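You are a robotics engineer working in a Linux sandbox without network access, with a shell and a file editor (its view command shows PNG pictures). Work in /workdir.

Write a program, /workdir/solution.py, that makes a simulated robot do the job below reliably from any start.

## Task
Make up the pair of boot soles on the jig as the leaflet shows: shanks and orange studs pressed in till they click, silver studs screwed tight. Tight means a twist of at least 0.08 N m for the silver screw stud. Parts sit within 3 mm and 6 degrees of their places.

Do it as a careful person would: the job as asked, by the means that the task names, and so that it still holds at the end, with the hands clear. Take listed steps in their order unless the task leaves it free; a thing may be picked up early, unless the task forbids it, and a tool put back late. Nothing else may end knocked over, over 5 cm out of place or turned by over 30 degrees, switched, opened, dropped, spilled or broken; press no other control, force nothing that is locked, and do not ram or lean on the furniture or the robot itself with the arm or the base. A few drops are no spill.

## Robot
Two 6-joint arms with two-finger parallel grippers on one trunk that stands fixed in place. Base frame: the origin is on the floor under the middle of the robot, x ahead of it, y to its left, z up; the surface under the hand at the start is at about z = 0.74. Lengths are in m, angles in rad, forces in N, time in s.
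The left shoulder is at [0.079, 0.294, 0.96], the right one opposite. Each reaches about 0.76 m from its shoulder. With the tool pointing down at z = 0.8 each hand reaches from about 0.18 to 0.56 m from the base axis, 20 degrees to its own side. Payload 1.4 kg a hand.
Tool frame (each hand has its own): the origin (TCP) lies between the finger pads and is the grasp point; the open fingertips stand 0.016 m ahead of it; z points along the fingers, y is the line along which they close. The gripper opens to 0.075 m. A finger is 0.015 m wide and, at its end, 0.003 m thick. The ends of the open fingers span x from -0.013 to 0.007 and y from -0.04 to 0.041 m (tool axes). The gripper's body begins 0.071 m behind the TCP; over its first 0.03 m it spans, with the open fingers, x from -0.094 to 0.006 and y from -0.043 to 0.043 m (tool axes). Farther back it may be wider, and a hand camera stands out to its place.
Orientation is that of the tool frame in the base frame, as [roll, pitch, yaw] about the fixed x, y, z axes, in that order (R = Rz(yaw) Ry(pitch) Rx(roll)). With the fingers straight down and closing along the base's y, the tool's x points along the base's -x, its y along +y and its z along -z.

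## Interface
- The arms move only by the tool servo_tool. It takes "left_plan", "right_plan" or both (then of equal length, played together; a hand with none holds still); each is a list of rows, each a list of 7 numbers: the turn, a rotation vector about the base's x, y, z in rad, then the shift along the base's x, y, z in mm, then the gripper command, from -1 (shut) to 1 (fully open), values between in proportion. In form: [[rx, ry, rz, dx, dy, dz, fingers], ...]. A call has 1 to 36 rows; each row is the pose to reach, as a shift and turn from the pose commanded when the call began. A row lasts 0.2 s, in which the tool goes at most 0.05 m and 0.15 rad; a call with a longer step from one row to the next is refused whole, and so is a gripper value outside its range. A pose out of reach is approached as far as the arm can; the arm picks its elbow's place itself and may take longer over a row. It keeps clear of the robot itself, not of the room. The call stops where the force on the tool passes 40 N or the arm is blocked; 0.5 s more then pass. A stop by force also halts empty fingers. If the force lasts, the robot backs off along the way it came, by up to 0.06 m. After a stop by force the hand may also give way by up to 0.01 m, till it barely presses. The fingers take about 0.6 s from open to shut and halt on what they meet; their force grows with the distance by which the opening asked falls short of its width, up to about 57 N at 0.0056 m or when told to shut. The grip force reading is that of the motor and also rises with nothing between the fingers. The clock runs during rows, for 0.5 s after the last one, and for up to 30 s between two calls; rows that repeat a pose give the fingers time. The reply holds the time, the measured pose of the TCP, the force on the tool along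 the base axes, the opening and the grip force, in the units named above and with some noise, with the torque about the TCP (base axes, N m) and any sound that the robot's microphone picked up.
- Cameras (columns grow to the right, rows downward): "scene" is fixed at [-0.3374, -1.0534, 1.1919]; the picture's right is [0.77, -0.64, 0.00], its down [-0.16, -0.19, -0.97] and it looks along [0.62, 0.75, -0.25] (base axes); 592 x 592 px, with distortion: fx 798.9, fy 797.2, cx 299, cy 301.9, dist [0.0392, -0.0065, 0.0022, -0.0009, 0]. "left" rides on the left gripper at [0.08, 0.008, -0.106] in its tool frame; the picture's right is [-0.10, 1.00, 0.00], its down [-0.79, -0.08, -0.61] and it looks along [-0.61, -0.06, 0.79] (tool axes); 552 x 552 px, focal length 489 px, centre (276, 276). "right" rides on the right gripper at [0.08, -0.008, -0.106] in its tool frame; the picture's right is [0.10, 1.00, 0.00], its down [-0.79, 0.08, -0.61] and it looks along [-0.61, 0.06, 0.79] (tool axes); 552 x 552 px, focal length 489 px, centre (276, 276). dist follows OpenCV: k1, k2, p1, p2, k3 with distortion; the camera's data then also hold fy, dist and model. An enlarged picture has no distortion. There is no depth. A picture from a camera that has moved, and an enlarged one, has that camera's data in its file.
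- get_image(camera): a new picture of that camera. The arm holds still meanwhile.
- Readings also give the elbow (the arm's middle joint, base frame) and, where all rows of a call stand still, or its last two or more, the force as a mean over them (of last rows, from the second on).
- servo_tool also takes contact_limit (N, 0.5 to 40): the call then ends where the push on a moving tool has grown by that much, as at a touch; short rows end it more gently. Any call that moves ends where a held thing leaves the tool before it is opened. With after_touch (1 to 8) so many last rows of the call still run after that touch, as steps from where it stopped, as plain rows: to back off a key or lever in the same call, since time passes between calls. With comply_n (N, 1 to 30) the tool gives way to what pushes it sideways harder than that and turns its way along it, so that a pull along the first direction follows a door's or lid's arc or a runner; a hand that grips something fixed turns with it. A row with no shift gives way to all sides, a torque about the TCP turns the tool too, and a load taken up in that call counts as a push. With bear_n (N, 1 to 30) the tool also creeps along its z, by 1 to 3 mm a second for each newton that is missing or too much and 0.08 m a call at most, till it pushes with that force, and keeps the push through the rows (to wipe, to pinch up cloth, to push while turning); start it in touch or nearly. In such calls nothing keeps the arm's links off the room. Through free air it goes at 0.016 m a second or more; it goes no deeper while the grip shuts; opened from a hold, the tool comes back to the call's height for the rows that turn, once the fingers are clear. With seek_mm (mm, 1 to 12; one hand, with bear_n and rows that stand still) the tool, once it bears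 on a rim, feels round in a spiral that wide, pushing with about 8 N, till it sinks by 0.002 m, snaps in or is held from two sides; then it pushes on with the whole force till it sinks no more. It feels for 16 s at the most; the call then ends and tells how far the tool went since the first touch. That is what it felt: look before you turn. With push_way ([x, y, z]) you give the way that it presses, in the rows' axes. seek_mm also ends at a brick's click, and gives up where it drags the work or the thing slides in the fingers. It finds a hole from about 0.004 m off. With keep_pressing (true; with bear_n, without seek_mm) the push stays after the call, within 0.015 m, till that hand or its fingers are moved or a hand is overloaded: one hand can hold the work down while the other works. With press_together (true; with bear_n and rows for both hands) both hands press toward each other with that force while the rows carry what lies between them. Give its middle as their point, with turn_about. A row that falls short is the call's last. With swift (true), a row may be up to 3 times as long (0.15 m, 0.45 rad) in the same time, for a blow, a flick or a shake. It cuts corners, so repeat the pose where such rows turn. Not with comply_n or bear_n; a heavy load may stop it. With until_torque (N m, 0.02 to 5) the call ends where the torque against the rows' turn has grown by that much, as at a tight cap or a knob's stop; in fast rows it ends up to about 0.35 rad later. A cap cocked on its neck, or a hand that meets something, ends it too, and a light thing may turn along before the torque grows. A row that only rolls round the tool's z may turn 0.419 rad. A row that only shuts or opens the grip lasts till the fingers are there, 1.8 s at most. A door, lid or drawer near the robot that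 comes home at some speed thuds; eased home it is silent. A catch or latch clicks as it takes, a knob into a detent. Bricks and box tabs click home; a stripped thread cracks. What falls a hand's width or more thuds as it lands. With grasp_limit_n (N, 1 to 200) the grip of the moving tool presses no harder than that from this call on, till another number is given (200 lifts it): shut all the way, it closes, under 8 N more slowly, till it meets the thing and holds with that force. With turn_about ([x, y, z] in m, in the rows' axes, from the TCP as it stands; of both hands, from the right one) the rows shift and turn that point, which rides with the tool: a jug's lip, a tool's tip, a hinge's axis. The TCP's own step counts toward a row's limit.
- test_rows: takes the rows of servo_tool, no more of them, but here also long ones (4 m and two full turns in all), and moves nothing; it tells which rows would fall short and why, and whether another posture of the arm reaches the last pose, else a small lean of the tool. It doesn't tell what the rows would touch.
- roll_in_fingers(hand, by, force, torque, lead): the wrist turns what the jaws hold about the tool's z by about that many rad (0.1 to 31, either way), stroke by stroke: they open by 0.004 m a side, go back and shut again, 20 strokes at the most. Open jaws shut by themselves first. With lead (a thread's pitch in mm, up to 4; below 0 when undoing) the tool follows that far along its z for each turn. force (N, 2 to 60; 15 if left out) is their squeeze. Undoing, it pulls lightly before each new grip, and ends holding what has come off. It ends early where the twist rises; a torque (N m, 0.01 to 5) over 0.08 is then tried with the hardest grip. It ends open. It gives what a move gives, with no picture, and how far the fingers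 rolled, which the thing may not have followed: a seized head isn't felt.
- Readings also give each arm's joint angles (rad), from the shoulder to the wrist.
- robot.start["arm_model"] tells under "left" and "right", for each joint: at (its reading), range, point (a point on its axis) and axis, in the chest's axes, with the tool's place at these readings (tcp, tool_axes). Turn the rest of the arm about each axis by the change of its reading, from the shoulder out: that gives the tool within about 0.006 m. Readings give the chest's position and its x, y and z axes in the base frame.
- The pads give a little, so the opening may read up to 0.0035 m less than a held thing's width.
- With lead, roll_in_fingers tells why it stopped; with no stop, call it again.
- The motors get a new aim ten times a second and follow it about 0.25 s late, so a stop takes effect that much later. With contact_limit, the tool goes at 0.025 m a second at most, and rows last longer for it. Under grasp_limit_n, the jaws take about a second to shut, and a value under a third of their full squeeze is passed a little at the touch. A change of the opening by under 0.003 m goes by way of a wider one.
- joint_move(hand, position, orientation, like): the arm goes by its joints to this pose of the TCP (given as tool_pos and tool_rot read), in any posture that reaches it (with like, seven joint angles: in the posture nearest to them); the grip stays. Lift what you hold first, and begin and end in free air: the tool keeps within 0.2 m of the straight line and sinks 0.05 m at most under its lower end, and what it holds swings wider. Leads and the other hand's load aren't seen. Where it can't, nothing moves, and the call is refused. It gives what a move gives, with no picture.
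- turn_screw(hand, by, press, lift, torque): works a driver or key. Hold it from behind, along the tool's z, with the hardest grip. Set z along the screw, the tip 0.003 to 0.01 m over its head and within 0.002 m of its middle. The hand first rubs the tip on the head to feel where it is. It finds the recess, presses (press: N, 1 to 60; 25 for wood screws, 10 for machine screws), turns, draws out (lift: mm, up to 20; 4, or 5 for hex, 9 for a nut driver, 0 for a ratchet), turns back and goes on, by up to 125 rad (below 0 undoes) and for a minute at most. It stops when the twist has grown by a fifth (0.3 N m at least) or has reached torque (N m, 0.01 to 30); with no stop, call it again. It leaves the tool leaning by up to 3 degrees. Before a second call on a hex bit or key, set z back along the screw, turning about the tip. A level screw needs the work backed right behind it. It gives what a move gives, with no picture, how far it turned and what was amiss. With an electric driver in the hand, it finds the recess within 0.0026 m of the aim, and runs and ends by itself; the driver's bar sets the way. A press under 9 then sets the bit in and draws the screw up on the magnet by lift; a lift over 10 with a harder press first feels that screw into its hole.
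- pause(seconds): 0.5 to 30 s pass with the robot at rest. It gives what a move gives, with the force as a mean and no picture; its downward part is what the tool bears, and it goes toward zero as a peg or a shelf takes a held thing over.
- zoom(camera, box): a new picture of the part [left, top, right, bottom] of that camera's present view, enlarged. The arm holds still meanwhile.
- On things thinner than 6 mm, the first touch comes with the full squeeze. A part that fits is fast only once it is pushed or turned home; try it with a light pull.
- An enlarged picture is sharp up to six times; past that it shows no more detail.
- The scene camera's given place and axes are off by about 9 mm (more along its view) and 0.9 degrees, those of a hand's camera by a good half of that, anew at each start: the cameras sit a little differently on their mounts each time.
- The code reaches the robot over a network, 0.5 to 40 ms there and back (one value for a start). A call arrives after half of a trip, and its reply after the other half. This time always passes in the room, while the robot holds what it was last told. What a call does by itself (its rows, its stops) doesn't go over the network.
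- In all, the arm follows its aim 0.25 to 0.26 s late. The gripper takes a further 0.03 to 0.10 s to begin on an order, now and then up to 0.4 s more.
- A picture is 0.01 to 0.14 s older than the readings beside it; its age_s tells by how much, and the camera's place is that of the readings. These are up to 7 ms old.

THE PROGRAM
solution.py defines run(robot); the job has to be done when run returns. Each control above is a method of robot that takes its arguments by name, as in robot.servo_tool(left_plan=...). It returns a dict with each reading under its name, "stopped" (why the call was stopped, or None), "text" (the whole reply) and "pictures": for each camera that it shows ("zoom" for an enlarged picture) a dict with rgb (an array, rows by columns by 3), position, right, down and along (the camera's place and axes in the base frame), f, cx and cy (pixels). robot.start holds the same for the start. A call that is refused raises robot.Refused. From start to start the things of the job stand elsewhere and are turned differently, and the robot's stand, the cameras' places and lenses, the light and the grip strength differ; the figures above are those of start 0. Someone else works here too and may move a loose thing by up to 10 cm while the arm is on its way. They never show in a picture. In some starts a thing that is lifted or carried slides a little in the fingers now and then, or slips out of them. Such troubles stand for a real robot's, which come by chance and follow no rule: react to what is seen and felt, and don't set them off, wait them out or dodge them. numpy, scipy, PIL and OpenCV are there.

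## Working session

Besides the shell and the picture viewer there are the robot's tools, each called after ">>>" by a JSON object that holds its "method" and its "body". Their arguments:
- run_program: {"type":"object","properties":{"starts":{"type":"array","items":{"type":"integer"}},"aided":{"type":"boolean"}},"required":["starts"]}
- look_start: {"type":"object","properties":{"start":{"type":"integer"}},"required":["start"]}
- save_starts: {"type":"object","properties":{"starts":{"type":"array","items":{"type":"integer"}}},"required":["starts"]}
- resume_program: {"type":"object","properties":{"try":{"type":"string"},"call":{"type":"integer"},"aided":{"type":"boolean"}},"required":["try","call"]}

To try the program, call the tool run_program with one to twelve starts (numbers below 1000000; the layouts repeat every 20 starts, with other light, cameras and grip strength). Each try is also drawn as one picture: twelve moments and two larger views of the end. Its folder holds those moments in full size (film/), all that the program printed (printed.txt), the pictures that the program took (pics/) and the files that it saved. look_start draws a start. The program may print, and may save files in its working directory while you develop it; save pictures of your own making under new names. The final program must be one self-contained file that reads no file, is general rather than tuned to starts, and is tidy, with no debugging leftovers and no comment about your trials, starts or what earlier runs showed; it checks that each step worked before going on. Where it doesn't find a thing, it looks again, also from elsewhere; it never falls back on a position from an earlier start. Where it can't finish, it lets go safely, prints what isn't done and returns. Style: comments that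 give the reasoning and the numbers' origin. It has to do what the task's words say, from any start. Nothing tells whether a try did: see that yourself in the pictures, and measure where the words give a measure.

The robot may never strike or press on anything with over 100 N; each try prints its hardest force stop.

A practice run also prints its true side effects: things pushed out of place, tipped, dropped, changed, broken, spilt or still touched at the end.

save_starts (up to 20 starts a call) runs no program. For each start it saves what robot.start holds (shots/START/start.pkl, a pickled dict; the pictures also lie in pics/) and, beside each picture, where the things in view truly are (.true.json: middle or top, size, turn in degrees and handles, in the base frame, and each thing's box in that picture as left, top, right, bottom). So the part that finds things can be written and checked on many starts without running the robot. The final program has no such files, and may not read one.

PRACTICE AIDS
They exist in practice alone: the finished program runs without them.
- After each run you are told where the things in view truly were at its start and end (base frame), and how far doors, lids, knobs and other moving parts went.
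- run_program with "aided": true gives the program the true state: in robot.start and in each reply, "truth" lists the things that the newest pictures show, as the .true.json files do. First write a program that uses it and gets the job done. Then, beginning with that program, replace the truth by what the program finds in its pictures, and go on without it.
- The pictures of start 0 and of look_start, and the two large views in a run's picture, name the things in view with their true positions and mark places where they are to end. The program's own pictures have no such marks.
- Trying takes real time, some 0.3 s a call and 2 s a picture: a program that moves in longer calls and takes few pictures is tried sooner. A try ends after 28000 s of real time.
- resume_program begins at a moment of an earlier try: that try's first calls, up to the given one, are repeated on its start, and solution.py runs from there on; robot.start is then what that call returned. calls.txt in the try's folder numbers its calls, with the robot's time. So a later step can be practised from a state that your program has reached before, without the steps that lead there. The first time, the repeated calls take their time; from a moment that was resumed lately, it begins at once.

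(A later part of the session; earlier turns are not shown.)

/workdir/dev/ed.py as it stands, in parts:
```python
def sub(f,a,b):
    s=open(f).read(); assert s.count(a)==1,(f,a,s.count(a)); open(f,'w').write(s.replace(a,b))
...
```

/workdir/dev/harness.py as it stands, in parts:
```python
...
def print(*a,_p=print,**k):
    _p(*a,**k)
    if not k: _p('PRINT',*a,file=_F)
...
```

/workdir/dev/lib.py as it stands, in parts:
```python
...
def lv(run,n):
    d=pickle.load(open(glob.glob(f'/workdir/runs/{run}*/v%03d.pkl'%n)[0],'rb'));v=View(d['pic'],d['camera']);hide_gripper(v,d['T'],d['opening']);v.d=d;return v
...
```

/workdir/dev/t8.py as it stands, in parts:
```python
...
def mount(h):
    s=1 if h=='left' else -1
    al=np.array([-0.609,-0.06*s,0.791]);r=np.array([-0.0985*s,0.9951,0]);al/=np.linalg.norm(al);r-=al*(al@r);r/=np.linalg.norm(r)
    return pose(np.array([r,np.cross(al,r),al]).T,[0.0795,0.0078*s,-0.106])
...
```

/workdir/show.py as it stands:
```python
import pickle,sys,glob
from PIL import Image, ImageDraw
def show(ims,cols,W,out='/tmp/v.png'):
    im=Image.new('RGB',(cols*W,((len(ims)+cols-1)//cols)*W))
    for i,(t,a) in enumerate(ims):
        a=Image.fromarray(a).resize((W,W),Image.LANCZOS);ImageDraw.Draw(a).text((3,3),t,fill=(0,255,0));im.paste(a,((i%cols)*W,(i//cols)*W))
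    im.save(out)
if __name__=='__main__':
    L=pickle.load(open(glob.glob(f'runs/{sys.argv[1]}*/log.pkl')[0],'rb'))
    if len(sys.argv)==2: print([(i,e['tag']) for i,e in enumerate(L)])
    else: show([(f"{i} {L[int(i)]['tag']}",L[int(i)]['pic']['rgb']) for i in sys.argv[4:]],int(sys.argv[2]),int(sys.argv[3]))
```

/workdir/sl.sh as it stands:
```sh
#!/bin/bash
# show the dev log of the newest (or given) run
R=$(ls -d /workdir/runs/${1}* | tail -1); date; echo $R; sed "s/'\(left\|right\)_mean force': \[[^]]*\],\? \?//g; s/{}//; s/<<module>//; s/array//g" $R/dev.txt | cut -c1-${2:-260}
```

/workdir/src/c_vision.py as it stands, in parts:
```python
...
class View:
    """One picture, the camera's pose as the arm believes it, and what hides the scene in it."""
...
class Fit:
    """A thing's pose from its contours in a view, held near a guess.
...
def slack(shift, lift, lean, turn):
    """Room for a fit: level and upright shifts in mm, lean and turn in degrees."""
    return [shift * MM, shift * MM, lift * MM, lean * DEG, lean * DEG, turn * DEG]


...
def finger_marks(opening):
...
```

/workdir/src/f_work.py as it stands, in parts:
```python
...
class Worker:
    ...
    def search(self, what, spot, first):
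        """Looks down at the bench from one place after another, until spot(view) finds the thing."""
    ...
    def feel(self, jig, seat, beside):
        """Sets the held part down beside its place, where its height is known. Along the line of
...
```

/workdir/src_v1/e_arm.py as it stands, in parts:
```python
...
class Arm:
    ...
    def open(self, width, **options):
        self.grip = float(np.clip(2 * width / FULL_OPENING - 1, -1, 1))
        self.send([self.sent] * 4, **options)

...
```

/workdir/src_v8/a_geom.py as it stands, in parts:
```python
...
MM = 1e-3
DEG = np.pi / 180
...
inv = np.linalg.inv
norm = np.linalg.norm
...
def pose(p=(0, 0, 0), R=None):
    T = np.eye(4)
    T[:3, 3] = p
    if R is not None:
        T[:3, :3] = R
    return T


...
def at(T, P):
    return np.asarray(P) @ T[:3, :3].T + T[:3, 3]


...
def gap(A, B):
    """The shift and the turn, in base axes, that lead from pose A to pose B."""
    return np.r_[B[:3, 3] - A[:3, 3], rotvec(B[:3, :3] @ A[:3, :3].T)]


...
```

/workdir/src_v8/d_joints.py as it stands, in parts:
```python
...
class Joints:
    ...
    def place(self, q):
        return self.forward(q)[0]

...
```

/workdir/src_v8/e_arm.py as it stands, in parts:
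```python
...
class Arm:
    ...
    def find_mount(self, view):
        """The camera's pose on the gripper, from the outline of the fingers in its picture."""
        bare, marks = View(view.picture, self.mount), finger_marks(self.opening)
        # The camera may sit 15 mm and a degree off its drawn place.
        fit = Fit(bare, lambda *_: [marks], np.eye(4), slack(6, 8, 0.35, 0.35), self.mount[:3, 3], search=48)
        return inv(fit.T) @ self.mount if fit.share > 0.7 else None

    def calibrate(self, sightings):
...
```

View /tmp/v.png

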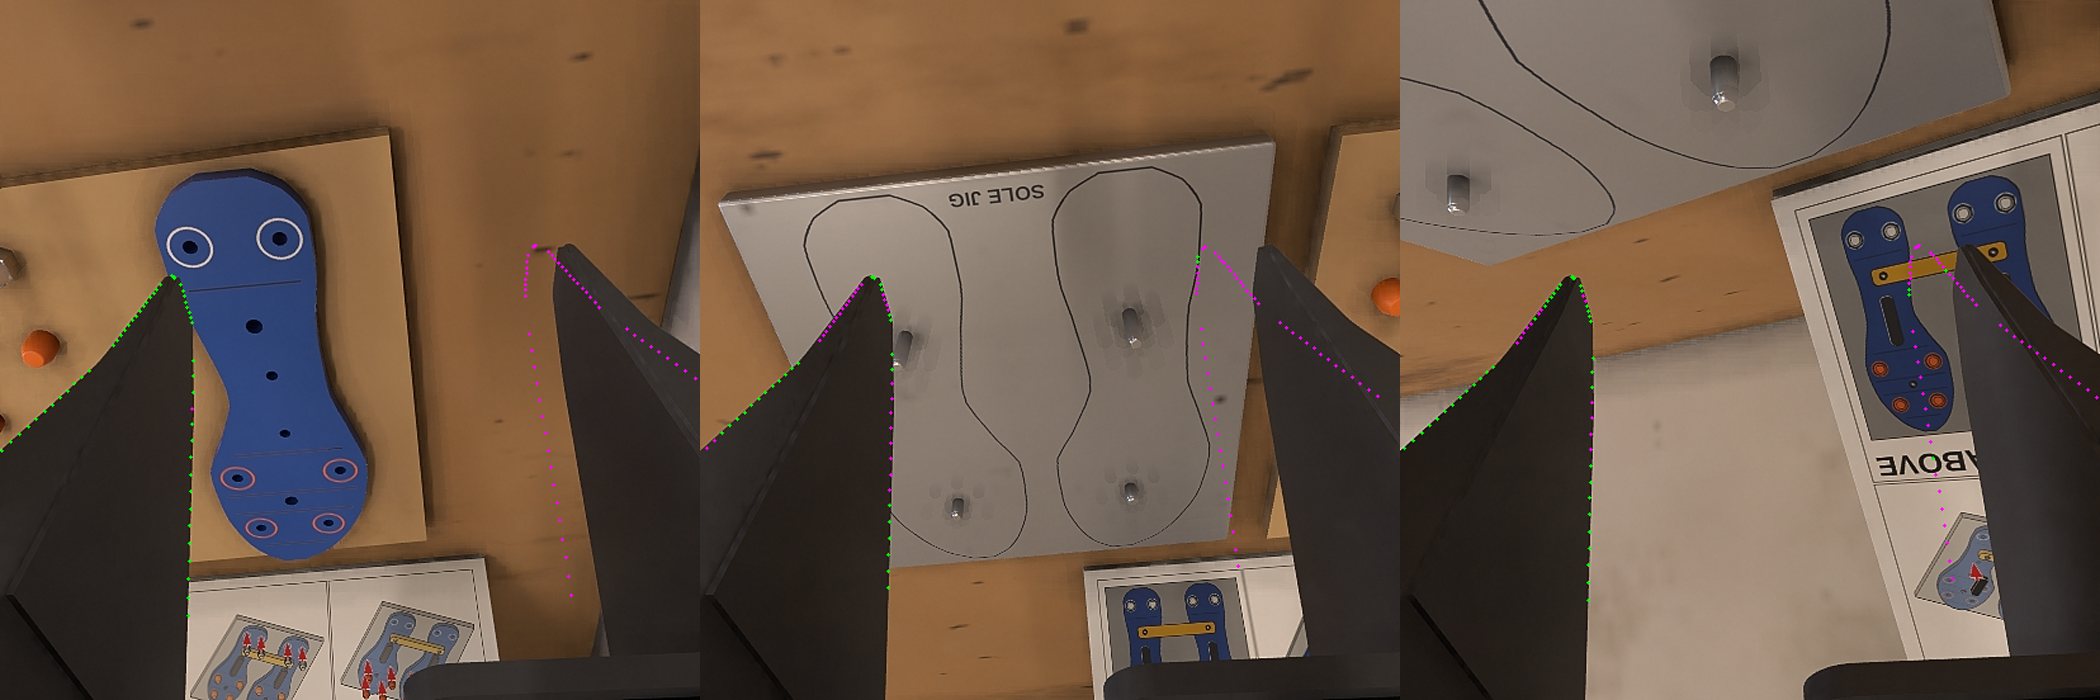

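```bash
cd /workdir; cat > /tmp/m2.py <<'E'
exec(open('dev/lib.py').read())
import time
def old(v,mount,opening):
    bare=View(v.picture,mount);marks=finger_marks(opening)
    return Fit(bare,lambda *_:[marks],np.eye(4),slack(6,8,.35,.35),mount[:3,3],search=48)
def new(v,mount,opening):
    bare=View(v.picture,mount);marks=finger_marks(opening)
    return [Fit(bare,lambda *_:[marks],pose(mount[:3,2]*d*MM),slack(6,8,.35,.35),mount[:3,3],search=48) for d in (0,-8,8,-16,16)]
for r in sorted(glob.glob('runs/03[024]_start*')):
    name=r.split('/')[1]
    v=lv(name,1);d=v.d;mount=inv(d['T'])@d['camera']
    fits=new(v,mount,d['opening']);b=max(fits,key=lambda f:f.count)
    g=gap(mount,inv(b.T)@mount)
    print(name,[round(f.share,2) for f in fits],'cam axes',g[:3]@mount[:3,:3]*1e3,g[3:]/DEG,v.f)
E
python3 /tmp/m2.py
```

```text
030_start49 [0.98, 0.98, 0.98, 0.98, 0.98] cam axes [-0.5    2.544  2.455] [ 0.02   0.085 -0.194] 489.3
030_start50 [1.0, 1.0, 1.0, 1.0, 1.0] cam axes [-1.792 -5.827  0.457] [ 0.448  0.074 -0.13 ] 489.3
030_start51 [1.0, 1.0, 1.0, 1.0, 1.0] cam axes [ 0.344 -2.917  0.781] [-0.033  0.178  0.086] 489.3
030_start52 [0.99, 0.99, 0.99, 0.46, 0.99] cam axes [-4.381 -5.833 -1.086] [-0.181 -0.079  0.204] 489.3
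030_start53 [0.99, 0.99, 0.99, 0.99, 0.99] cam axes [ 2.915 -5.25   3.3  ] [-0.153 -0.108 -0.335] 489.3
030_start55 [0.99, 0.99, 0.99, 0.99, 0.99] cam axes [-6.832 -0.932 -2.401] [-0.04   0.157  0.118] 489.3
030_start56 [0.99, 0.99, 0.99, 0.99, 0.5] cam axes [ 1.491 -1.728  7.363] [-0.224  0.343 -0.16 ] 489.3
030_start57 [0.99, 0.99, 0.99, 0.53, 0.99] cam axes [-3.154 -1.391 -7.769] [-0.391 -0.164  0.142] 489.3
030_start58 [0.99, 0.99, 0.99, 0.53, 0.99] cam axes [-0.924 -2.471 -8.977] [ 0.103  0.028 -0.29 ] 489.3
030_start59 [0.98, 0.98, 0.98, 0.98, 0.5] cam axes [-0.938  1.078  5.217] [-0.033  0.096 -0.1  ] 489.3
030_start61 [0.98, 0.98, 0.98, 0.53, 0.98] cam axes [ 0.199 -0.152 -8.507] [ 0.031 -0.176 -0.122] 489.3
030_start68 [0.98, 0.98, 0.98, 0.53, 0.98] cam axes [-3.019 -0.368 -6.999] [-0.213 -0.182 -0.039] 489.3
032_start60 [0.99, 0.99, 0.99, 0.99, 0.99] cam axes [-4.237  0.056 -1.391] [-0.062  0.029  0.041] 489.3
032_start62 [0.99, 0.99, 0.99, 0.99, 0.53] cam axes [ 1.82  -3.324  4.893] [-0.145  0.218 -0.309] 489.3
032_start63 [0.97, 0.97, 0.97, 0.51, 0.97] cam axes [-4.117 -2.225 -9.191] [-0.074 -0.091 -0.202] 489.3
032_start64 [0.98, 0.98, 0.98, 0.51, 0.98] cam axes [-0.267  3.851 -7.132] [-0.126  0.029  0.345] 489.3
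032_start65 [0.99, 0.99, 0.99, 0.99, 0.5] cam axes [-1.67  -1.67   7.817] [-0.081 -0.002 -0.102] 489.3
032_start66 [0.99, 0.99, 0.5, 0.99, 0.5] cam axes [-4.265  1.373  9.113] [-0.225 -0.032  0.269] 489.3
032_start67 [1.0, 1.0, 1.0, 1.0, 1.0] cam axes [-4.449 -2.081  0.793] [ 0.329  0.398 -0.271] 489.3
032_start69 [0.99, 0.99, 0.99, 0.99, 0.99] cam axes [2.153 1.069 1.495] [-0.259 -0.001  0.207] 489.3
032_start70 [0.99, 0.99, 0.99, 0.99, 0.99] cam axes [-3.023  0.049 -2.184] [-0.308  0.221  0.181] 489.3
032_start71 [0.99, 0.99, 0.99, 0.99, 0.99] cam axes [ 5.514 -6.076  4.354] [-0.385  0.413 -0.218] 489.3
032_start72 [1.0, 0.99, 1.0, 1.0, 0.5] cam axes [-0.455 -2.185  5.914] [-0.414  0.165 -0.044] 489.3
032_start73 [0.99, 0.99, 0.99, 0.99, 0.5] cam axes [-1.242 -4.511  5.566] [-0.091 -0.097  0.291] 489.3
034_start74 [1.0, 1.0, 1.0, 0.5, 1.0] cam axes [ 0.611 -7.1   -6.197] [ 0.298 -0.2    0.127] 489.3
034_start75 [0.51, 0.99, 0.5, 0.99, 0.5] cam axes [-3.598 -0.325 18.654] [ 0.27   0.1   -0.353] 489.3
034_start76 [0.97, 0.97, 0.97, 0.97, 0.97] cam axes [-0.352 -5.493  4.196] [-0.313 -0.09  -0.04 ] 489.3
034_start77 [1.0, 1.0, 1.0, 1.0, 1.0] cam axes [ 3.867 -4.341  1.613] [-0.318  0.625 -0.117] 489.3
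034_start78 [0.99, 0.99, 0.99, 0.99, 0.99] cam axes [-0.677 -1.362 -2.108] [-0.123 -0.055 -0.287] 489.3
034_start79 [1.0, 1.0, 0.99, 0.5, 1.0] cam axes [ 3.78  -5.018 -7.468] [-0.209  0.302 -0.044] 489.3
034_start80 [0.99, 0.99, 0.99, 0.99, 0.99] cam axes [-0.57  -2.882  3.049] [-0.151  0.154  0.038] 489.3
034_start81 [0.99, 0.99, 0.99, 0.99, 0.99] cam axes [-3.213 -1.864 -0.032] [-0.371  0.199 -0.144] 489.3
034_start82 [0.99, 0.99, 0.99, 0.99, 0.99] cam axes [-7.511  0.412 -0.743] [-0.048  0.158 -0.285] 489.3
034_start83 [0.98, 0.98, 0.98, 0.98, 0.98] cam axes [ 2.843  0.246 -4.58 ] [-0.161 -0.217  0.062] 489.3
034_start84 [0.96, 0.96, 0.96, 0.49, 0.96] cam axes [  1.749   1.118 -11.016] [-0.336  0.115  0.104] 489.3
034_start85 [0.98, 0.98, 0.98, 0.98, 0.98] cam axes [ 0.182  2.501 -5.726] [0.207 0.064 0.062] 489.3
```

```bash
cd /workdir; cp -r src src_v9; cat dev/ed.py; cat > /tmp/e.py <<'E'
exec(open('dev/ed.py').read())
sub(E,'''        # The camera may sit 15 mm and a degree off its drawn place.
        fit = Fit(bare, lambda *_: [marks], np.eye(4), slack(6, 8, 0.35, 0.35), self.mount[:3, 3], search=48)
        return inv(fit.T) @ self.mount if fit.share > 0.7 else None
''','''        # The camera may sit 12 mm aside, twice that along its view, and a degree off its drawn place.
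        # From a guess over 15 mm too near or too far, the outline would meet only one finger.
        fits = (Fit(bare, lambda *_: [marks], pose(self.mount[:3, 2] * depth * MM), slack(6, 8, 0.35, 0.35),
                    self.mount[:3, 3], search=48) for depth in (0, -12, 12, -24, 24))
        return next((inv(fit.T) @ self.mount for fit in fits if fit.share > 0.7), None)
''')
E
python3 /tmp/e.py; ./sl.sh 034_start79 250 | awk '/===== 10/{p=1} p' | head -150
```

```text
def sub(f,a,b):
    s=open(f).read(); assert s.count(a)==1,(f,a,s.count(a)); open(f,'w').write(s.replace(a,b))
def cut(f,a,b,new):
    s=open(f).read();i=s.index(a);j=s.index(b,i) if b else len(s);open(f,'w').write(s[:i]+new+s[j:])
A,B,C,D,E,F=['/workdir/src/'+n+'.py' for n in('a_geom','b_parts','c_vision','d_joints','e_arm','f_work')]
===== 10 right orange stud 14:09:53
   PLAN orange stud turn 342 shift 0 [47.0 0.0 0.0]
#256 t=435.9  right go<take<once  (16, ([208.5, 67.0, -154.1])) -> [490.1 -293.9 786.6] F [-1.5, 0.2, 1.1] M [0.04, 0.06, 0.06] w 0.0325 0.0   2.5s
#257 pic 92 right ['see_loose', 'take'] 1.2s
   fit see_loose share 0.90 n 57 x [-0.9 1.0 -1.8 0.0 0.0 -0.0 -0.6 0.0] doubt [1.5 0.2 0.5 0.3 0.3 2.0] T [518.3 -283.0 750.7] [0.0 0.0 -18.5]
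#258 t=438.4  right land<take<once  (9, ([7.6, 8.9, -22.4])) -> [497.8 -283.9 764.4] F [-1.8, -0.2, 1.4] M [0.02, 0.04, 0.03] w 0.0325 0.1   1.8s
   LAND lead [1.9 0.0 -0.6] [-0.0 -0.5 -0.3] off [0.0 1.2 0.2] [-0.2 0.0 -0.0]
#259 pic 93 right ['see_loose', 'take'] 1.1s
   fit see_loose share 0.86 n 56 x [0.5 0.3 -0.7 0.0 -0.0 -0.0 -0.6 0.0] doubt [1.7 0.1 0.3 0.3 0.3 2.0] T [518.9 -282.9 750.1] [0.0 -0.0 -18.5]
#260 t=439.6  right press<take<once  (3, ([-9.2, -0.6, -8.8])) -> [494.2 -284.4 760.0] F [-0.7, -0.7, 1.7] M [0.04, 0.04, 0.01] w 0.0325 0.0   1.7s
   PRESS (2,)  moved [-3.5 -0.4 -4.6] [-0.1 1.0 -0.0]
#261 pic 94 right ['see_loose', 'take'] 1.2s
   fit see_loose share 0.84 n 52 x [0.4 -0.5 -0.0 0.0 -0.0 0.1 -0.5 0.0] doubt [1.1 0.1 0.2 0.3 0.3 2.0] T [519.1 -283.6 749.8] [0.0 -0.0 -18.4]
#262 t=442.2  right land<settle<take  (10, ([10.2, -0.1, 6.3])) -> [499.3 -284.8 761.9] F [-0.7, 0.3, 0.8] M [-0.03, 0.03, 0.05] w 0.0325 0.0   2.6s
   LAND lead [1.5 -0.1 -0.7] [0.0 -0.5 -0.2] off [0.5 0.3 0.1] [-0.1 -0.0 -0.2]
#263 t=443.5  right jaws<take<once  (3, ([0.0, 0.0, 0.0])) -> [500.6 -284.6 762.1] F [-1.2, -0.4, 0.9] M [0.06, -0.01, 0.03] w 0.0133 53.2   1.8s
#264 t=448.1  right go<enter<once  (20, ([156.7, 258.0, 29.3])) -> [656.9 -31.5 792.9] F [-1.6, 0.0, 0.5] M [-0.06, 0.02, -0.02] w 0.0133 53.3   5.3s
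#265 pic 95 right ['see_work', 'enter'] 1.1s
   fit measure share 0.79 n 42 x [0.8 -0.5 -0.2 -0.1 0.0 -0.0 -0.8 -0.4] doubt [1.0 0.1 0.2 0.4 0.3 0.4] T [671.6 -22.7 780.6] [-0.2 0.0 25.4]
   fit see_jig share 0.88 n 241 x [-0.1 0.3 0.9 0.0 0.2 0.1 -0.0 0.4 0.1 -0.6] doubt [0.1 0.1 0.1 0.1 0.1 0.1] T [525.7 21.4 751.4] [0.2 -0.0 -0.0]
#266 t=450.5  right land<feel<enter  (9, ([1.7, 9.4, -11.8])) -> [659.0 -18.5 781.6] F [-0.6, -0.7, -0.3] M [-0.02, 0.03, 0.0] w 0.0133 52.6   3.1s
   LAND lead [1.2 2.1 -2.8] [0.2 -0.0 -0.1] off [1.8 3.1 0.6] [0.2 -0.3 0.2]
#267 t=451.9  right press<feel<enter  (4, ([-9.1, -4.3, -17.0])) -> [657.5 -18.6 774.7] F [0.2, -0.9, 0.4] M [0.02, 0.0, 0.0] w 0.0133 53.2   3.9s
   PRESS (2,)  moved [-1.3 0.5 -7.0] [0.0 0.5 -0.1]
#268 pic 96 right ['see_work', 'feel'] 1.1s
   fit measure share 0.78 n 28 x [0.4 0.2 -0.1 -0.0 0.1 -0.0 -0.8 0.1] doubt [1.1 0.1 0.2 0.4 0.3 0.4] T [671.6 -9.6 762.4] [0.5 0.1 25.6]
   fit see_jig share 0.81 n 205 x [0.0 -0.2 0.1 0.0 0.1 0.2 -0.0 0.5 0.1 -0.6] doubt [0.1 0.1 0.1 0.1 0.1 0.1] T [525.8 21.0 751.6] [0.2 0.0 0.1]
   MISS orange stud [[-2.8, 0.1, 2.2]] lean [0.2 0.2 -0.0] held [11.3 -0.4 17.1] tilt 47.6
#269 t=454.9  right land<enter<once  (12, ([20.2, 12.1, 13.5])) -> [670.4 -10.8 778.3] F [-5.4, -2.6, 1.9] M [-0.01, 0.01, 0.06] w 0.0133 52.8   5.9s
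   LAND lead [2.1 1.5 -3.0] [-0.6 1.4 -0.1] off [-1.5 0.9 0.3] [1.3 -2.3 0.0]
#270 pic 97 right ['see_work', 'enter'] 1.2s
   fit measure share 0.47 n 25 x [0.5 -0.3 0.4 -0.0 -0.0 0.0 -0.3 -0.9] doubt [1.1 0.1 0.3 0.4 0.3 0.4] T [674.0 -7.9 769.2] [1.0 -2.6 25.6]
   fit measure share 0.49 n 26 x [4.7 -0.1 -0.6 -0.0 0.0 0.0 -0.3 -0.6] doubt [2.8 0.2 0.7 0.4 0.3 0.4] T [677.7 -5.9 768.4] [1.0 -2.6 25.6]
   fit measure share 0.55 n 30 x [1.5 0.1 -0.4 0.0 0.0 -0.0 -0.4 -0.6] doubt [2.4 0.2 0.6 0.4 0.3 0.4] T [679.0 -5.1 768.1] [1.0 -2.6 25.6]
   fit measure share 1.00 n 56 x [11.5 0.6 -2.5 -3.3 4.9 -0.9 -0.8 -0.8] doubt [1.8 0.1 0.3 0.8 1.5 5.8] T [683.5 -2.4 766.9] [-3.3 1.5 24.6]
   fit measure share 1.00 n 50 x [2.2 0.2 -0.2 -0.1 0.4 0.1 -0.4 -0.6] doubt [2.1 0.2 0.2 0.8 1.5 5.9] T [685.5 -1.3 766.6] [-3.4 1.8 24.7]
   fit see_jig share 0.80 n 212 x [1.7 1.4 -0.2 0.0 -0.0 -0.1 -0.0 0.5 0.0 -0.7] doubt [0.1 0.1 0.1 0.0 0.1 0.1] T [527.4 22.5 751.4] [0.2 0.0 -0.0]
#271 t=457.7  right land<enter<once  (10, ([3.9, 0.8, -0.2])) -> [673.8 -9.2 778.5] F [-0.7, -0.6, 0.0] M [-0.02, 0.01, -0.03] w 0.0133 53.3   5.4s
   LAND lead [1.1 0.7 -3.1] [0.1 0.6 -0.2] off [1.7 1.3 0.3] [-1.0 1.3 0.0]
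#272 pic 98 right ['see_work', 'enter'] 1.0s
   fit measure share 0.58 n 32 x [0.5 0.1 0.4 0.0 -0.0 -0.0 0.2 -1.4] doubt [1.2 0.1 0.2 0.3 0.3 0.4] T [677.0 -5.4 769.6] [-0.5 1.4 25.5]
   fit measure share 0.96 n 55 x [12.3 0.9 -1.4 0.0 -0.0 0.0 -0.6 -0.8] doubt [1.9 0.2 0.2 0.3 0.3 0.4] T [687.3 0.5 767.4] [-0.5 1.5 25.5]
   fit measure share 1.00 n 55 x [1.6 0.1 -0.1 0.0 -0.0 -0.0 -0.3 -0.6] doubt [1.8 0.1 0.2 0.3 0.3 0.4] T [688.7 1.2 767.3] [-0.4 1.5 25.5]
   fit see_jig share 0.77 n 195 x [0.9 -1.2 0.4 0.0 -0.1 -0.1 -0.0 0.7 0.0 -0.7] doubt [0.1 0.1 0.1 0.0 0.0 0.1] T [528.4 21.4 751.7] [0.3 -0.0 -0.1]
#273 t=460.4  right land<enter<once  (10, ([0.5, -2.4, 0.2])) -> [674.5 -11.8 778.1] F [-2.2, -1.5, 0.1] M [-0.01, 0.02, 0.02] w 0.0133 52.9   3.6s
   LAND lead [0.5 0.6 -2.9] [0.3 0.3 -0.2] off [1.0 0.3 -0.4] [-0.5 0.6 0.0]
#274 pic 99 right ['see_work', 'enter'] 1.0s
   fit measure share 0.58 n 32 x [0.5 0.1 0.4 0.0 -0.0 -0.0 0.2 -1.4] doubt [1.2 0.1 0.2 0.3 0.3 0.4] T [677.9 -7.9 769.2] [-0.0 0.5 25.4]
   fit measure share 0.98 n 56 x [12.5 0.9 -1.4 0.0 0.0 0.0 -0.6 -0.8] doubt [1.9 0.2 0.2 0.3 0.3 0.4] T [688.4 -1.9 767.3] [-0.0 0.6 25.4]
   fit measure share 1.00 n 55 x [1.6 0.1 -0.1 0.0 0.0 -0.0 -0.3 -0.6] doubt [1.8 0.1 0.2 0.3 0.3 0.4] T [689.8 -1.2 767.2] [0.0 0.6 25.4]
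   fit see_jig share 0.79 n 191 x [-1.2 -0.0 0.0 0.0 0.0 0.1 -0.0 0.8 0.0 -0.7] doubt [0.1 0.1 0.1 0.0 0.1 0.1] T [527.2 21.3 751.8] [0.3 -0.0 -0.0]
#275 t=463.1  right land<enter<once  (10, ([-1.6, -0.3, 0.2])) -> [673.1 -12.2 780.4] F [-1.1, 0.5, -0.2] M [0.0, 0.0, -0.01] w 0.0133 52.8   2.9s
   LAND lead [0.2 0.6 -4.2] [0.3 0.2 -0.2] off [0.5 -0.1 2.1] [-0.0 0.1 0.0]
#276 pic 100 right ['see_work', 'enter'] 0.9s
   fit measure share 0.60 n 33 x [0.5 0.1 0.4 0.0 -0.0 -0.0 0.3 -1.4] doubt [1.2 0.1 0.2 0.3 0.3 0.4] T [676.7 -8.1 771.6] [0.3 -0.0 25.4]
   fit see_jig share 0.76 n 189 x [-1.1 -0.1 0.0 -0.0 0.0 0.1 -0.0 0.7 0.0 -0.7] doubt [0.1 0.1 0.1 0.0 0.1 0.1] T [526.1 21.1 751.8] [0.3 0.0 0.1]
#277 t=466.1  right press<enter<once  (12, ([-9.1, -4.3, -18.0])) -> [673.5 -11.9 776.5] F [0.5, 0.3, 2.5] M [-0.01, 0.04, -0.04] w 0.0133 52.6   8.0s
   PRESS (2,) {'stir': 1.5} moved [0.4 0.1 -3.8] [0.4 -0.4 -0.3]
#278 pic 101 right ['see_work', 'enter'] 1.0s
   fit see_jig share 0.73 n 152 x [-0.5 -0.7 -0.4 -0.0 0.2 -0.1 -0.0 0.7 0.0 -0.6] doubt [0.3 0.1 0.2 0.1 0.1 0.1] T [525.6 20.5 751.5] [0.3 0.2 0.0]
   MISS orange stud [[3.5, 0.1, 7.8]] lean [0.4 -0.5 -0.4] held [17.3 -1.0 6.0] tilt 53.6
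#279 t=468.9  right land<enter<once  (11, ([6.3, 3.6, 16.4])) -> [669.1 -13.7 777.5] F [-2.7, -0.1, 1.4] M [-0.02, 0.04, -0.03] w 0.0133 53.4   5.4s
   LAND lead [0.9 0.8 -3.9] [0.2 0.1 -0.0] off [-1.1 -0.2 -0.4] [0.2 0.1 -0.2]
#280 pic 102 right ['see_work', 'enter'] 1.2s
   fit measure share 0.60 n 33 x [0.4 0.1 -0.1 0.0 -0.0 -0.0 0.2 -1.4] doubt [1.2 0.1 0.2 0.3 0.3 0.4] T [672.7 -9.5 768.6] [0.6 -0.0 25.3]
   fit see_jig share 0.75 n 168 x [0.1 -0.3 -0.2 -0.0 0.0 0.0 -0.0 0.3 0.0 -0.6] doubt [0.2 0.1 0.1 0.1 0.1 0.1] T [526.2 20.8 751.7] [0.3 0.0 0.1]
#281 t=471.5  right land<enter<once  (10, ([0.7, 0.1, 0.1])) -> [672.7 -11.5 778.7] F [7.1, 2.6, -1.0] M [0.04, 0.07, 0.06] w 0.0134 53.3   4.7s
   LAND lead [-0.9 0.4 -4.5] [0.1 0.3 -0.0] off [2.9 0.6 1.0] [0.2 -0.3 0.0]
#282 pic 103 right ['see_work', 'enter'] 1.3s
   fit measure share 0.60 n 33 x [0.4 0.0 -0.0 0.0 -0.0 -0.0 0.3 -1.4] doubt [1.2 0.1 0.2 0.3 0.3 0.4] T [676.3 -7.4 769.9] [0.5 -0.4 25.6]
   fit see_jig share 0.73 n 172 x [-0.0 1.2 0.6 -0.1 -0.2 0.1 -0.0 0.6 0.0 -0.7] doubt [0.2 0.1 0.1 0.1 0.1 0.1] T [526.2 21.9 752.1] [0.2 -0.2 0.2]
#283 t=474.2  right land<enter<once  (10, ([-1.5, 0.3, 0.4])) -> [670.0 -13.1 778.1] F [-1.8, -1.2, 0.4] M [0.0, 0.01, -0.05] w 0.0134 53.4   3.7s
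   LAND lead [-0.5 1.0 -4.1] [0.0 0.1 -0.1] off [-0.6 -1.0 -0.7] [0.1 0.4 0.1]
#284 pic 104 right ['see_work', 'enter'] 1.1s
   fit measure share 0.60 n 33 x [0.4 0.0 -0.1 0.0 -0.0 -0.0 0.2 -1.4] doubt [1.2 0.1 0.2 0.3 0.3 0.4] T [673.6 -9.1 769.2] [0.4 0.1 25.7]
   fit see_jig share 0.75 n 170 x [-0.3 -0.5 -0.3 0.1 0.2 -0.0 -0.0 0.5 0.0 -0.6] doubt [0.2 0.1 0.1 0.1 0.1 0.1] T [525.9 21.4 752.0] [0.3 0.1 0.1]
#285 t=477.2  right press<enter<once  (12, ([-9.1, -4.4, -17.8])) -> [671.3 -12.1 776.6] F [-2.5, -1.1, 1.5] M [0.04, -0.03, -0.01] w 0.0134 53.0   9.8s
   PRESS (2,) {'stir': 1.5} moved [1.5 0.4 -1.4] [0.0 -0.7 -0.1]
#286 pic 105 right ['see_work', 'enter'] 1.6s
   fit see_jig share 0.70 n 150 x [-0.5 -0.5 -0.5 -0.0 0.2 -0.1 -0.0 0.3 0.0 -0.5] doubt [0.3 0.1 0.2 0.1 0.1 0.1] T [525.4 21.0 751.6] [0.3 0.2 0.0]
   fit see_jig share 0.72 n 155 x [-0.2 -0.5 -0.9 -0.1 0.0 0.0 -0.0 0.2 0.0 -0.6] doubt [0.3 0.1 0.2 0.1 0.1 0.1] T [525.6 20.9 751.0] [0.1 0.1 0.1]
   fit see_jig share 0.73 n 156 x [-0.2 -0.5 -0.9 -0.1 0.0 0.0 -0.0 0.2 0.0 -0.6] doubt [0.3 0.1 0.2 0.1 0.1 0.1] T [525.6 20.9 751.0] [0.1 0.1 0.1]
   MISS orange stud [[1.4, 0.1, 7.8]] lean [0.1 -0.7 0.1] held [17.4 -1.0 6.1] tilt 53.5
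#287 t=480.1  right land<enter<once  (11, ([11.8, 5.9, 17.5])) -> [673.1 -10.6 777.7] F [-1.8, -0.7, 0.5] M [0.02, 0.06, 0.0] w 0.0134 53.4   5.2s
   LAND lead [-0.8 0.8 -3.9] [0.1 0.1 -0.2] off [0.5 0.3 -0.4] [-0.1 -0.1 0.1]
#288 pic 106 right ['see_work', 'enter'] 1.1s
   fit measure share 0.58 n 32 x [0.5 0.1 0.1 0.0 -0.0 -0.0 0.4 -1.5] doubt [1.2 0.1 0.2 0.3 0.3 0.4] T [676.7 -6.6 768.9] [0.2 -0.1 25.7]
   fit measure share 0.98 n 50 x [12.1 0.9 -1.8 0.1 0.0 0.0 -0.7 -0.8] doubt [2.3 0.2 0.2 0.3 0.3 0.4] T [686.8 -0.8 767.0] [0.2 -0.0 25.7]
   fit measure share 0.98 n 48 x [2.3 0.2 -0.2 0.1 0.0 -0.0 -0.3 -0.6] doubt [2.2 0.2 0.2 0.3 0.3 0.4] T [688.8 0.4 766.9] [0.3 0.0 25.7]
   fit see_jig share 0.78 n 182 x [0.3 0.2 -0.1 -0.0 -0.0 -0.0 -0.0 1.0 0.0 -0.6] doubt [0.2 0.1 0.1 0.1 0.1 0.1] T [526.2 21.6 751.8] [0.3 0.0 0.1]
#289 t=483.1  right press<enter<once  (12, ([-9.1, -4.4, -18.0])) -> [670.8 -9.9 770.9] F [1.6, 0.8, 1.8] M [-0.03, 0.01, -0.05] w 0.0134 52.6   9.9s
   PRESS (2,) {'stir': 1.5} moved [-1.7 1.6 -6.8] [0.3 0.3 0.1]
#290 pic 107 right ['see_work', 'enter'] 1.1s
   fit see_jig share 0.70 n 120 x [0.1 -3.4 -0.3 -0.0 0.1 -0.3 -0.0 0.4 0.0 -0.5] doubt [0.4 0.2 0.2 0.1 0.1 0.1] T [526.3 18.6 751.7] [0.2 0.2 -0.2]
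   fit see_jig share 0.71 n 122 x [0.4 -3.3 -0.5 -0.1 0.0 -0.3 -0.0 0.5 0.0 -0.6] doubt [0.5 0.2 0.3 0.1 0.1 0.1] T [526.5 18.6 751.4] [0.2 0.1 -0.2]
   fit see_jig share 0.71 n 122 x [0.3 -3.4 -0.5 -0.1 0.0 -0.3 -0.0 0.5 0.0 -0.6] doubt [0.5 0.2 0.3 0.1 0.1 0.1] T [526.5 18.5 751.4] [0.2 0.1 -0.2]
   MISS orange stud [[2.3, 5.5, 1.5]] lean [0.4 0.2 0.6] held [17.7 -1.0 6.2] tilt 52.9
#291 t=484.8  right press<push<push_held  (5, ([-14.5, -7.0, -25.9])) -> [670.1 -9.5 770.1] F [0.7, 0.9, 4.6] M [-0.01, 0.05, 0.01] w 0.0134 52.8   5.6s
   PRESS (5,)  moved [-0.4 0.7 -0.9] [-0.3 0.4 -0.1]
#292 t=486.1  right press<push<push_held  (4, ([-12.9, -6.1, -20.6])) -> [669.4 -8.9 769.1] F [0.4, 0.5, 6.4] M [0.03, 0.0, 0.0] w 0.0134 52.9   4.2s
   PRESS (7.5,)  moved [-0.4 0.8 -1.0] [0.1 -0.1 -0.0]
#293 t=488.0  right press<push<push_held  (4, ([-13.9, -6.5, -19.9])) -> [677.1 -5.1 776.7] F [5.2, 2.3, -0.9] M [0.01, -0.07, 0.02] w 0.0134 52.9 stopped in row 4 (right hand): the arm was blocked; the commanded pose is now the measured one  5.1s
   TEXT ['stops so far: 1', 'stopped in row 4 (right hand): the arm was blocked; the commanded pose is now the measured one']
   PRESS (10,)  moved [8.2 0.2 8.0] [1.1 -2.0 -0.0]
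#294 t=489.3  right press<push<push_held  (4, ([-14.3, -9.6, -20.7])) -> [669.9 -9.3 770.3] F [-3.0, 0.2, 1.7] M [0.01, -0.14, 0.04] w 0.0134 53.1   4.6s
   TEXT ['stops so far: 1']
   PRESS (2,)  moved [-7.9 -0.7 -6.8] [-1.2 2.1 -0.0]
#295 pic 108 right ['see_work', 'proud'] 1.1s
   fit see_jig share 0.75 n 129 x [-0.2 -2.9 -1.2 -0.2 0.1 -0.3 -0.0 0.3 0.0 -0.6] doubt [0.5 0.2 0.3 0.1 0.1 0.1] T [525.9 19.0 750.7] [0.1 0.2 -0.2]
   MISS orange stud [[1.8, 5.8, 1.7]] lean [0.3 0.5 0.5] held [17.7 -1.0 6.2] tilt 52.5
#296 t=490.7  right jaws<let_go<press_in  (3, ([0.0, 0.0, 0.0])) -> [668.5 -9.4 768.8] F [-0.1, -0.4, 1.2] M [0.08, -0.11, 0.0] w 0.0278 0.2   4.8s
   TEXT ['stops so far: 1']
#297 t=492.5  right go<push_on_top<persist  (6, ([5.8, 5.2, 34.8])) -> [659.2 -15.2 776.1] F [6.0, 3.9, -1.8] M [0.0, 0.05, -0.01] w 0.0278 0.1   4.6s
   TEXT ['stops so far: 1']
#298 t=495.1  right go<push_on_top<persist  (10, ([-10.6, -12.5, 4.8])) -> [648.5 -27.9 787.9] F [-1.9, -1.5, -0.1] M [0.02, 0.04, 0.06] w 0.0 40.6   1.8s
   TEXT ['stops so far: 1']
#299 t=497.6  right land<settle<push_on_top  (10, ([10.2, 9.7, -1.9])) -> [661.2 -16.7 792.2] F [-0.4, -0.6, 1.8] M [0.01, -0.03, -0.02] w 0.0 40.8   2.6s
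   TEXT ['stops so far: 1']
   LAND lead [9.5 1.0 4.1] [0.9 -1.9 -0.1] off [2.0 0.5 6.8] [0.4 -1.0 -0.2]
#300 t=500.0  right land<settle<push_on_top  (9, ([-1.1, -0.8, -4.1])) -> [660.1 -17.5 787.4] F [-1.0, -1.2, 1.5] M [0.04, 0.04, 0.01] w 0.0 40.8   1.7s
   TEXT ['stops so far: 1']
   LAND lead [9.0 0.9 3.0] [0.8 -1.6 0.0] off [0.7 0.2 1.9] [0.1 -0.4 -0.1]
#301 t=502.3  right land<settle<push_on_top  (9, ([-0.4, -0.3, -1.1])) -> [658.0 -18.5 779.7] F [-2.9, -1.6, -0.1] M [0.02, -0.03, -0.01] w 0.0 40.8   2.4s
   TEXT ['stops so far: 1']
   LAND lead [9.9 0.8 6.5] [0.8 -1.7 0.0] off [-1.5 0.1 -5.9] [-0.1 0.0 -0.1]
#302 t=504.9  right land<settle<push_on_top  (10, ([0.7, 0.2, 3.5])) -> [659.8 -17.9 786.4] F [-1.5, -1.7, 0.6] M [-0.02, 0.06, -0.03] w 0.0 40.5   2.6s
   TEXT ['stops so far: 1']
   LAND lead [9.8 0.8 6.0] [0.9 -1.6 0.1] off [0.3 -0.0 0.8] [-0.1 -0.1 -0.0]
#303 t=506.6  right press<push<push_on_top  (6, ([-22.5, -10.6, -42.5])) -> [651.8 -22.0 770.2] F [0.4, 0.0, 5.0] M [-0.02, -0.03, 0.01] w 0.0 41.3   6.0s
   TEXT ['stops so far: 1']
   PRESS (5,)  moved [-8.6 -0.4 -16.6] [-1.0 1.9 -0.0]
#304 t=507.9  right press<push<push_on_top  (4, ([-12.4, -5.9, -20.1])) -> [651.3 -21.9 769.6] F [-1.6, -1.5, 8.7] M [0.02, -0.07, 0.07] w 0.0 40.4   4.8s
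   TEXT ['stops so far: 1']
   PRESS (7.5,)  moved [-0.4 0.3 -0.7] [-0.2 0.5 0.1]
#305 t=509.2  right press<push<push_on_top  (4, ([-12.8, -6.0, -19.1])) -> [650.4 -22.1 768.9] F [-3.4, -2.4, 10.3] M [0.04, -0.11, 0.01] w 0.0 40.7   4.3s
   TEXT ['stops so far: 1']
   PRESS (10,)  moved [-0.9 0.2 -0.7] [-0.0 0.2 -0.2]
#306 t=511.4  right press<push<push_on_top  (8, ([39.1, 18.4, 64.4])) -> [653.5 -21.8 770.3] F [-7.7, -3.8, 1.0] M [0.06, -0.07, 0.01] w 0.0 40.9   6.9s
   TEXT ['stops so far: 1']
   PRESS (2,)  moved [2.8 -1.1 1.7] [0.8 -1.6 -0.1]
PRINT Trying again: the orange stud did not click.
#307 t=512.6  right go<push_on_top<persist  (3, ([-5.2, -4.6, 17.5])) -> [644.8 -26.7 776.2] F [4.6, 2.4, -1.9] M [0.0, -0.02, -0.02] w 0.0 40.6   1.7s
   TEXT ['stops so far: 1']
#308 t=514.7  right go<push_on_top<persist  (8, ([4.4, -0.1, 3.3])) -> [649.6 -28.7 787.9] F [-0.6, 0.7, 0.5] M [-0.07, -0.01, 0.01] w 0.0 41.5   1.5s
   TEXT ['stops so far: 1']
#309 t=517.2  right land<settle<push_on_top  (10, ([9.1, 10.5, -1.9])) -> [659.4 -17.0 788.6] F [-1.0, 0.8, 0.4] M [0.01, 0.01, 0.03] w 0.0 40.4   1.5s
   TEXT ['stops so far: 1']
   LAND lead [9.8 1.9 6.3] [1.1 -2.0 0.0] off [0.3 1.0 3.0] [-0.0 -0.3 0.1]
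#310 t=519.6  right land<settle<push_on_top  (9, ([0.0, -0.6, -1.8])) -> [658.7 -17.5 784.8] F [-3.7, -1.9, -0.2] M [0.01, 0.02, 0.06] w 0.0 40.9   1.4s
   TEXT ['stops so far: 1']
```

```bash
cd /workdir; cat dev/jigset.py | head -60; cat > /tmp/s1.py <<'E'
exec(open('dev/lib.py').read())
import re
def vec(s): return np.array([float(x) for x in s.split()])
rows=[]
for r in sorted(glob.glob('runs/03[024]_start*')):
    L=open(r+'/dev.txt').read().split('\n');step=None
    for i,l in enumerate(L):
        if l.startswith('====='): step=int(l.split()[1])
        m=re.match(r"#\d+ pic (\d+) (\w+) \['see_work', 'feel'\]",l)
        if m:
            j=i+1
            while L[j].startswith('   fit'): j+=1
            mm=re.match(r'   MISS (.*) (\[\[.*\]\]) lean .* held \[(.*)\] tilt (.*)',L[j])
            if not mm: continue
            miss=np.array(eval(mm[2]));held=vec(mm[3])
            d=pickle.load(open(r+'/v%03d.pkl'%int(m[1]),'rb'))
            p=at(d['T'],held*MM);s=p-d['camera'][:3,3];s/=norm(s)
            first={'orange stud':6.5,'silver stud':7,'shank':7,'clamp bar':15}[mm[1]]
            short=first-miss[:,2].min();far=short*s[2]/(s[2]**2+(0.25/1.5)**2)
            k=i-1
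            while not L[k].startswith('   LAND'): k-=1
            off=vec(re.search(r'off \[(.*?)\]',L[k])[1])
            mv=vec(re.search(r'moved \[(.*?)\]',L[i-1])[1]) if 'moved' in L[i-1] else np.zeros(3)
            rows.append((r[5:],step,mm[1],int(m[1]),norm(miss[:,:2],axis=1).min(),miss[0,0],miss[0,1],short,far,s[2],off,mv))
pickle.dump(rows,open('/tmp/feel.pkl','wb'))
for name in('clamp bar','shank','orange stud','silver stud'):
    R=[x for x in rows if x[2]==name];acc=[x for x in R if x[4]>2.8]
    f=np.array([x[8] for x in acc]);sh=np.array([x[7] for x in acc])
    print(name,len(R),len(acc),'far mean %.1f sd %.1f'%(f.mean(),f.std()),np.percentile(f,[0,1,5,50,95,99,100]),'short',np.percentile(sh,[0,1,5,50,95,99,100]),'sight z',np.percentile([x[9] for x in acc],[0,50,100]))
for x in rows:
    if abs(x[8])>4 or x[4]<3.3: print(x[0],x[1],x[2],x[3],'lat %.1f (%.1f %.1f) short %.1f far %.1f sz %.2f'%x[4:10],x[10],x[11])
E
python3 /tmp/s1.py
```

```text
# cases of see_jig from the dev logs: view, what is fitted, held pose, guess and result
exec(open('/workdir/dev/lib.py').read())
import re,os
def vec(s): return np.array([float(x) for x in s.split()])
FIT=re.compile(r'fit (\w+) share ([\d.]+) n (\d+) x \[([^\]]*)\] doubt \[[^\]]*\] T \[([^\]]*)\] \[([^\]]*)\]')
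def seats(barside='right'):
    on=lambda s,xy: sole_seat(s)@pose(on_sole(s,xy))
    L=[(SOLES['right'],sole_seat('right')),(SOLES['left'],sole_seat('left')),(BAR,flat(0,0,SOLE_THICK,np.pi/2))]
    L+=[(SHANK,on(s,np.mean(SHANK_HOLES,0))) for s in('right','left')]
    L+=[(ORANGE,on(s,xy)) for s in('left','right') for xy in ORANGE_HOLES]
    L+=[(SILVER,on(s,xy)) for s in('right','left') for xy in SILVER_HOLES]
    return L
def cases(prefix):
    out=[]
    for d in sorted(glob.glob(f'/workdir/runs/{prefix}*')):
        k=0;cur=None;held=None
        for l in open(d+'/dev.txt'):
            if l.startswith('====='): k=int(l.split()[1]);side=l.split()[2]
            m=re.match(r'#\d+ pic (\d+) (\w+) (.*\])',l)
            if m:
                cur=dict(run=os.path.basename(d),n=int(m[1]),side=m[2],who=m[3],k=k,jig=[],held=None)
                if 'see_work' in m[3] and os.path.exists(d+'/v%03d.pkl'%cur['n']): out.append(cur)
            m=FIT.search(l)
            if m and cur:
                f=dict(share=float(m[2]),count=int(m[3]),x=vec(m[4]),T=pose(vec(m[5])*MM,rot(vec(m[6])*DEG)))
                if m[1]=='see_jig': cur['jig'].append(f)
                if m[1]=='measure' and (cur['held'] is None or f['count']>1.3*cur['held']['count']): cur['held']=f
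        last=None
    return [c for c in out if c['jig']]
def setup(c,prev=None):
    v=lv(c['run'],c['n']);L=seats();W=Worker.__new__(Worker);W.side=c['side'];W.fitted=L[:c['k']-1];W.part,W.seat=L[c['k']-1];W.sole=SOLES[W.side]
    if c['held']: H=c['held']['T']
    elif prev and prev['held']: H=v.d['T']@inv(lv(prev['run'],prev['n']).d['T'])@prev['held']['T']
    else: return None
    W.part.hide(v,H);W.H=H
    f=c['jig'][0];x=f['x'];W.guess=f['T']@inv(pose(x[:3]*MM)@about(MIDDLE,x[3:6]*DEG))
    W.ref=f['T']
    return v,W
clamp bar 22 22 far mean -2.2 sd 0.7 [-3.59  -3.532 -3.305 -2.187 -1.301 -1.231 -1.213] short [0.5   0.521 0.6   0.95  1.295 1.458 1.5  ] sight z [-0.515 -0.337 -0.229]
shank 45 44 far mean 0.1 sd 0.5 [-0.847 -0.831 -0.784  0.078  0.943  1.065  1.117] short [-0.7   -0.657 -0.585 -0.05   0.485  0.5    0.5  ] sight z [-0.595 -0.555 -0.524]
orange stud 176 174 far mean 0.7 sd 1.1 [-12.607  -0.275   0.107   0.742   1.294   1.59    2.016] short [-0.9   -0.754 -0.6   -0.35  -0.065  0.127  4.3  ] sight z [-0.579 -0.397 -0.184]
silver stud 91 86 far mean 0.7 sd 1.5 [-9.277 -2.084 -0.406  0.544  2.82   3.587  3.828] short [-2.7   -2.7   -2.15  -0.4    0.3    1.545  6.9  ] sight z [-0.731 -0.7   -0.663]
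032_start60 4 shank 45 lat 3.3 (-2.4 -2.2) short -0.1 far 0.2 sz -0.54 [ 0.3  1.6 -0.8] [ 0.4 -0.1 -1.8]
032_start62 15 silver stud 141 lat 2.0 (-0.0 -2.0) short -1.0 far 1.3 sz -0.73 [1.  1.6 1.1] [ 1.8 -0.4 -2.4]
032_start62 15 silver stud 142 lat 1.9 (-0.3 -1.9) short -0.9 far 1.2 sz -0.73 [2.3 0.4 0.2] [-0.4  0.2 -1.3]
032_start65 16 silver stud 144 lat 2.7 (-1.3 2.4) short 0.2 far -0.3 sz -0.70 [ 1.4 -1.5  0.5] [ 0.2  0.1 -3.4]
032_start66 15 silver stud 156 lat 8.9 (-1.8 8.7) short 6.9 far -9.3 sz -0.70 [1.  0.9 0.5] [-0.2  0.8 -2.1]
032_start69 4 shank 50 lat 3.0 (-2.1 -2.6) short -0.1 far 0.2 sz -0.60 [1.2 0.5 1.8] [-0.4  0.1 -3.7]
032_start69 8 orange stud 90 lat 2.8 (-2.4 1.4) short -0.2 far 0.4 sz -0.41 [ 0.  -0.8 -0.2] [ 0.1  0.8 -2.5]
032_start71 10 orange stud 99 lat 3.3 (-2.2 -2.4) short -0.4 far 1.2 sz -0.20 [ 0.5  1.1 -0.7] [-0.2 -0.1 -1.7]
034_start76 12 orange stud 113 lat 2.5 (-1.7 -1.9) short -0.3 far 0.6 sz -0.39 [ 0.4  1.4 -0.4] [ 0.3  0.4 -1.8]
034_start76 12 orange stud 114 lat 3.1 (-1.9 -2.4) short -0.4 far 0.9 sz -0.39 [ 1.3  1.1 -0.4] [-0.  -0.2 -1.2]
034_start77 15 silver stud 143 lat 3.3 (-2.2 -2.4) short -0.2 far 0.3 sz -0.69 [2.1 1.1 2. ] [-1.3 -0.7 -4.1]
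034_start78 9 orange stud 93 lat 3.1 (-1.6 2.6) short -0.2 far 0.3 sz -0.55 [ 2.2 -1.2  0.1] [-0.5  0.2 -2.2]
034_start79 10 orange stud 96 lat 2.8 (-2.8 0.1) short 4.3 far -12.6 sz -0.21 [1.8 3.1 0.6] [-1.3  0.5 -7. ]
034_start81 14 silver stud 130 lat 1.8 (0.2 -1.8) short -0.7 far 0.9 sz -0.71 [3.3 1.5 0.4] [-0.6 -0.3 -1.8]
034_start81 14 silver stud 131 lat 1.8 (0.2 -1.8) short -0.7 far 0.9 sz -0.71 [ 2.5  0.9 -0.8] [ 0.1 -0.2 -0.1]
034_start82 4 shank 47 lat 2.6 (-2.7 -1.1) short -0.5 far 0.8 sz -0.58 [2.9 2.8 1.7] [-2.3  0.1 -3.6]
034_start82 9 orange stud 95 lat 3.1 (-0.5 3.1) short -0.2 far 0.3 sz -0.57 [ 2.4 -0.3 -1. ] [-0.  -0.5 -1. ]
034_start82 12 orange stud 123 lat 2.8 (-1.1 -2.6) short -0.5 far 1.0 sz -0.44 [ 2.1  1.  -0.8] [-0.3  0.  -1.4]
```

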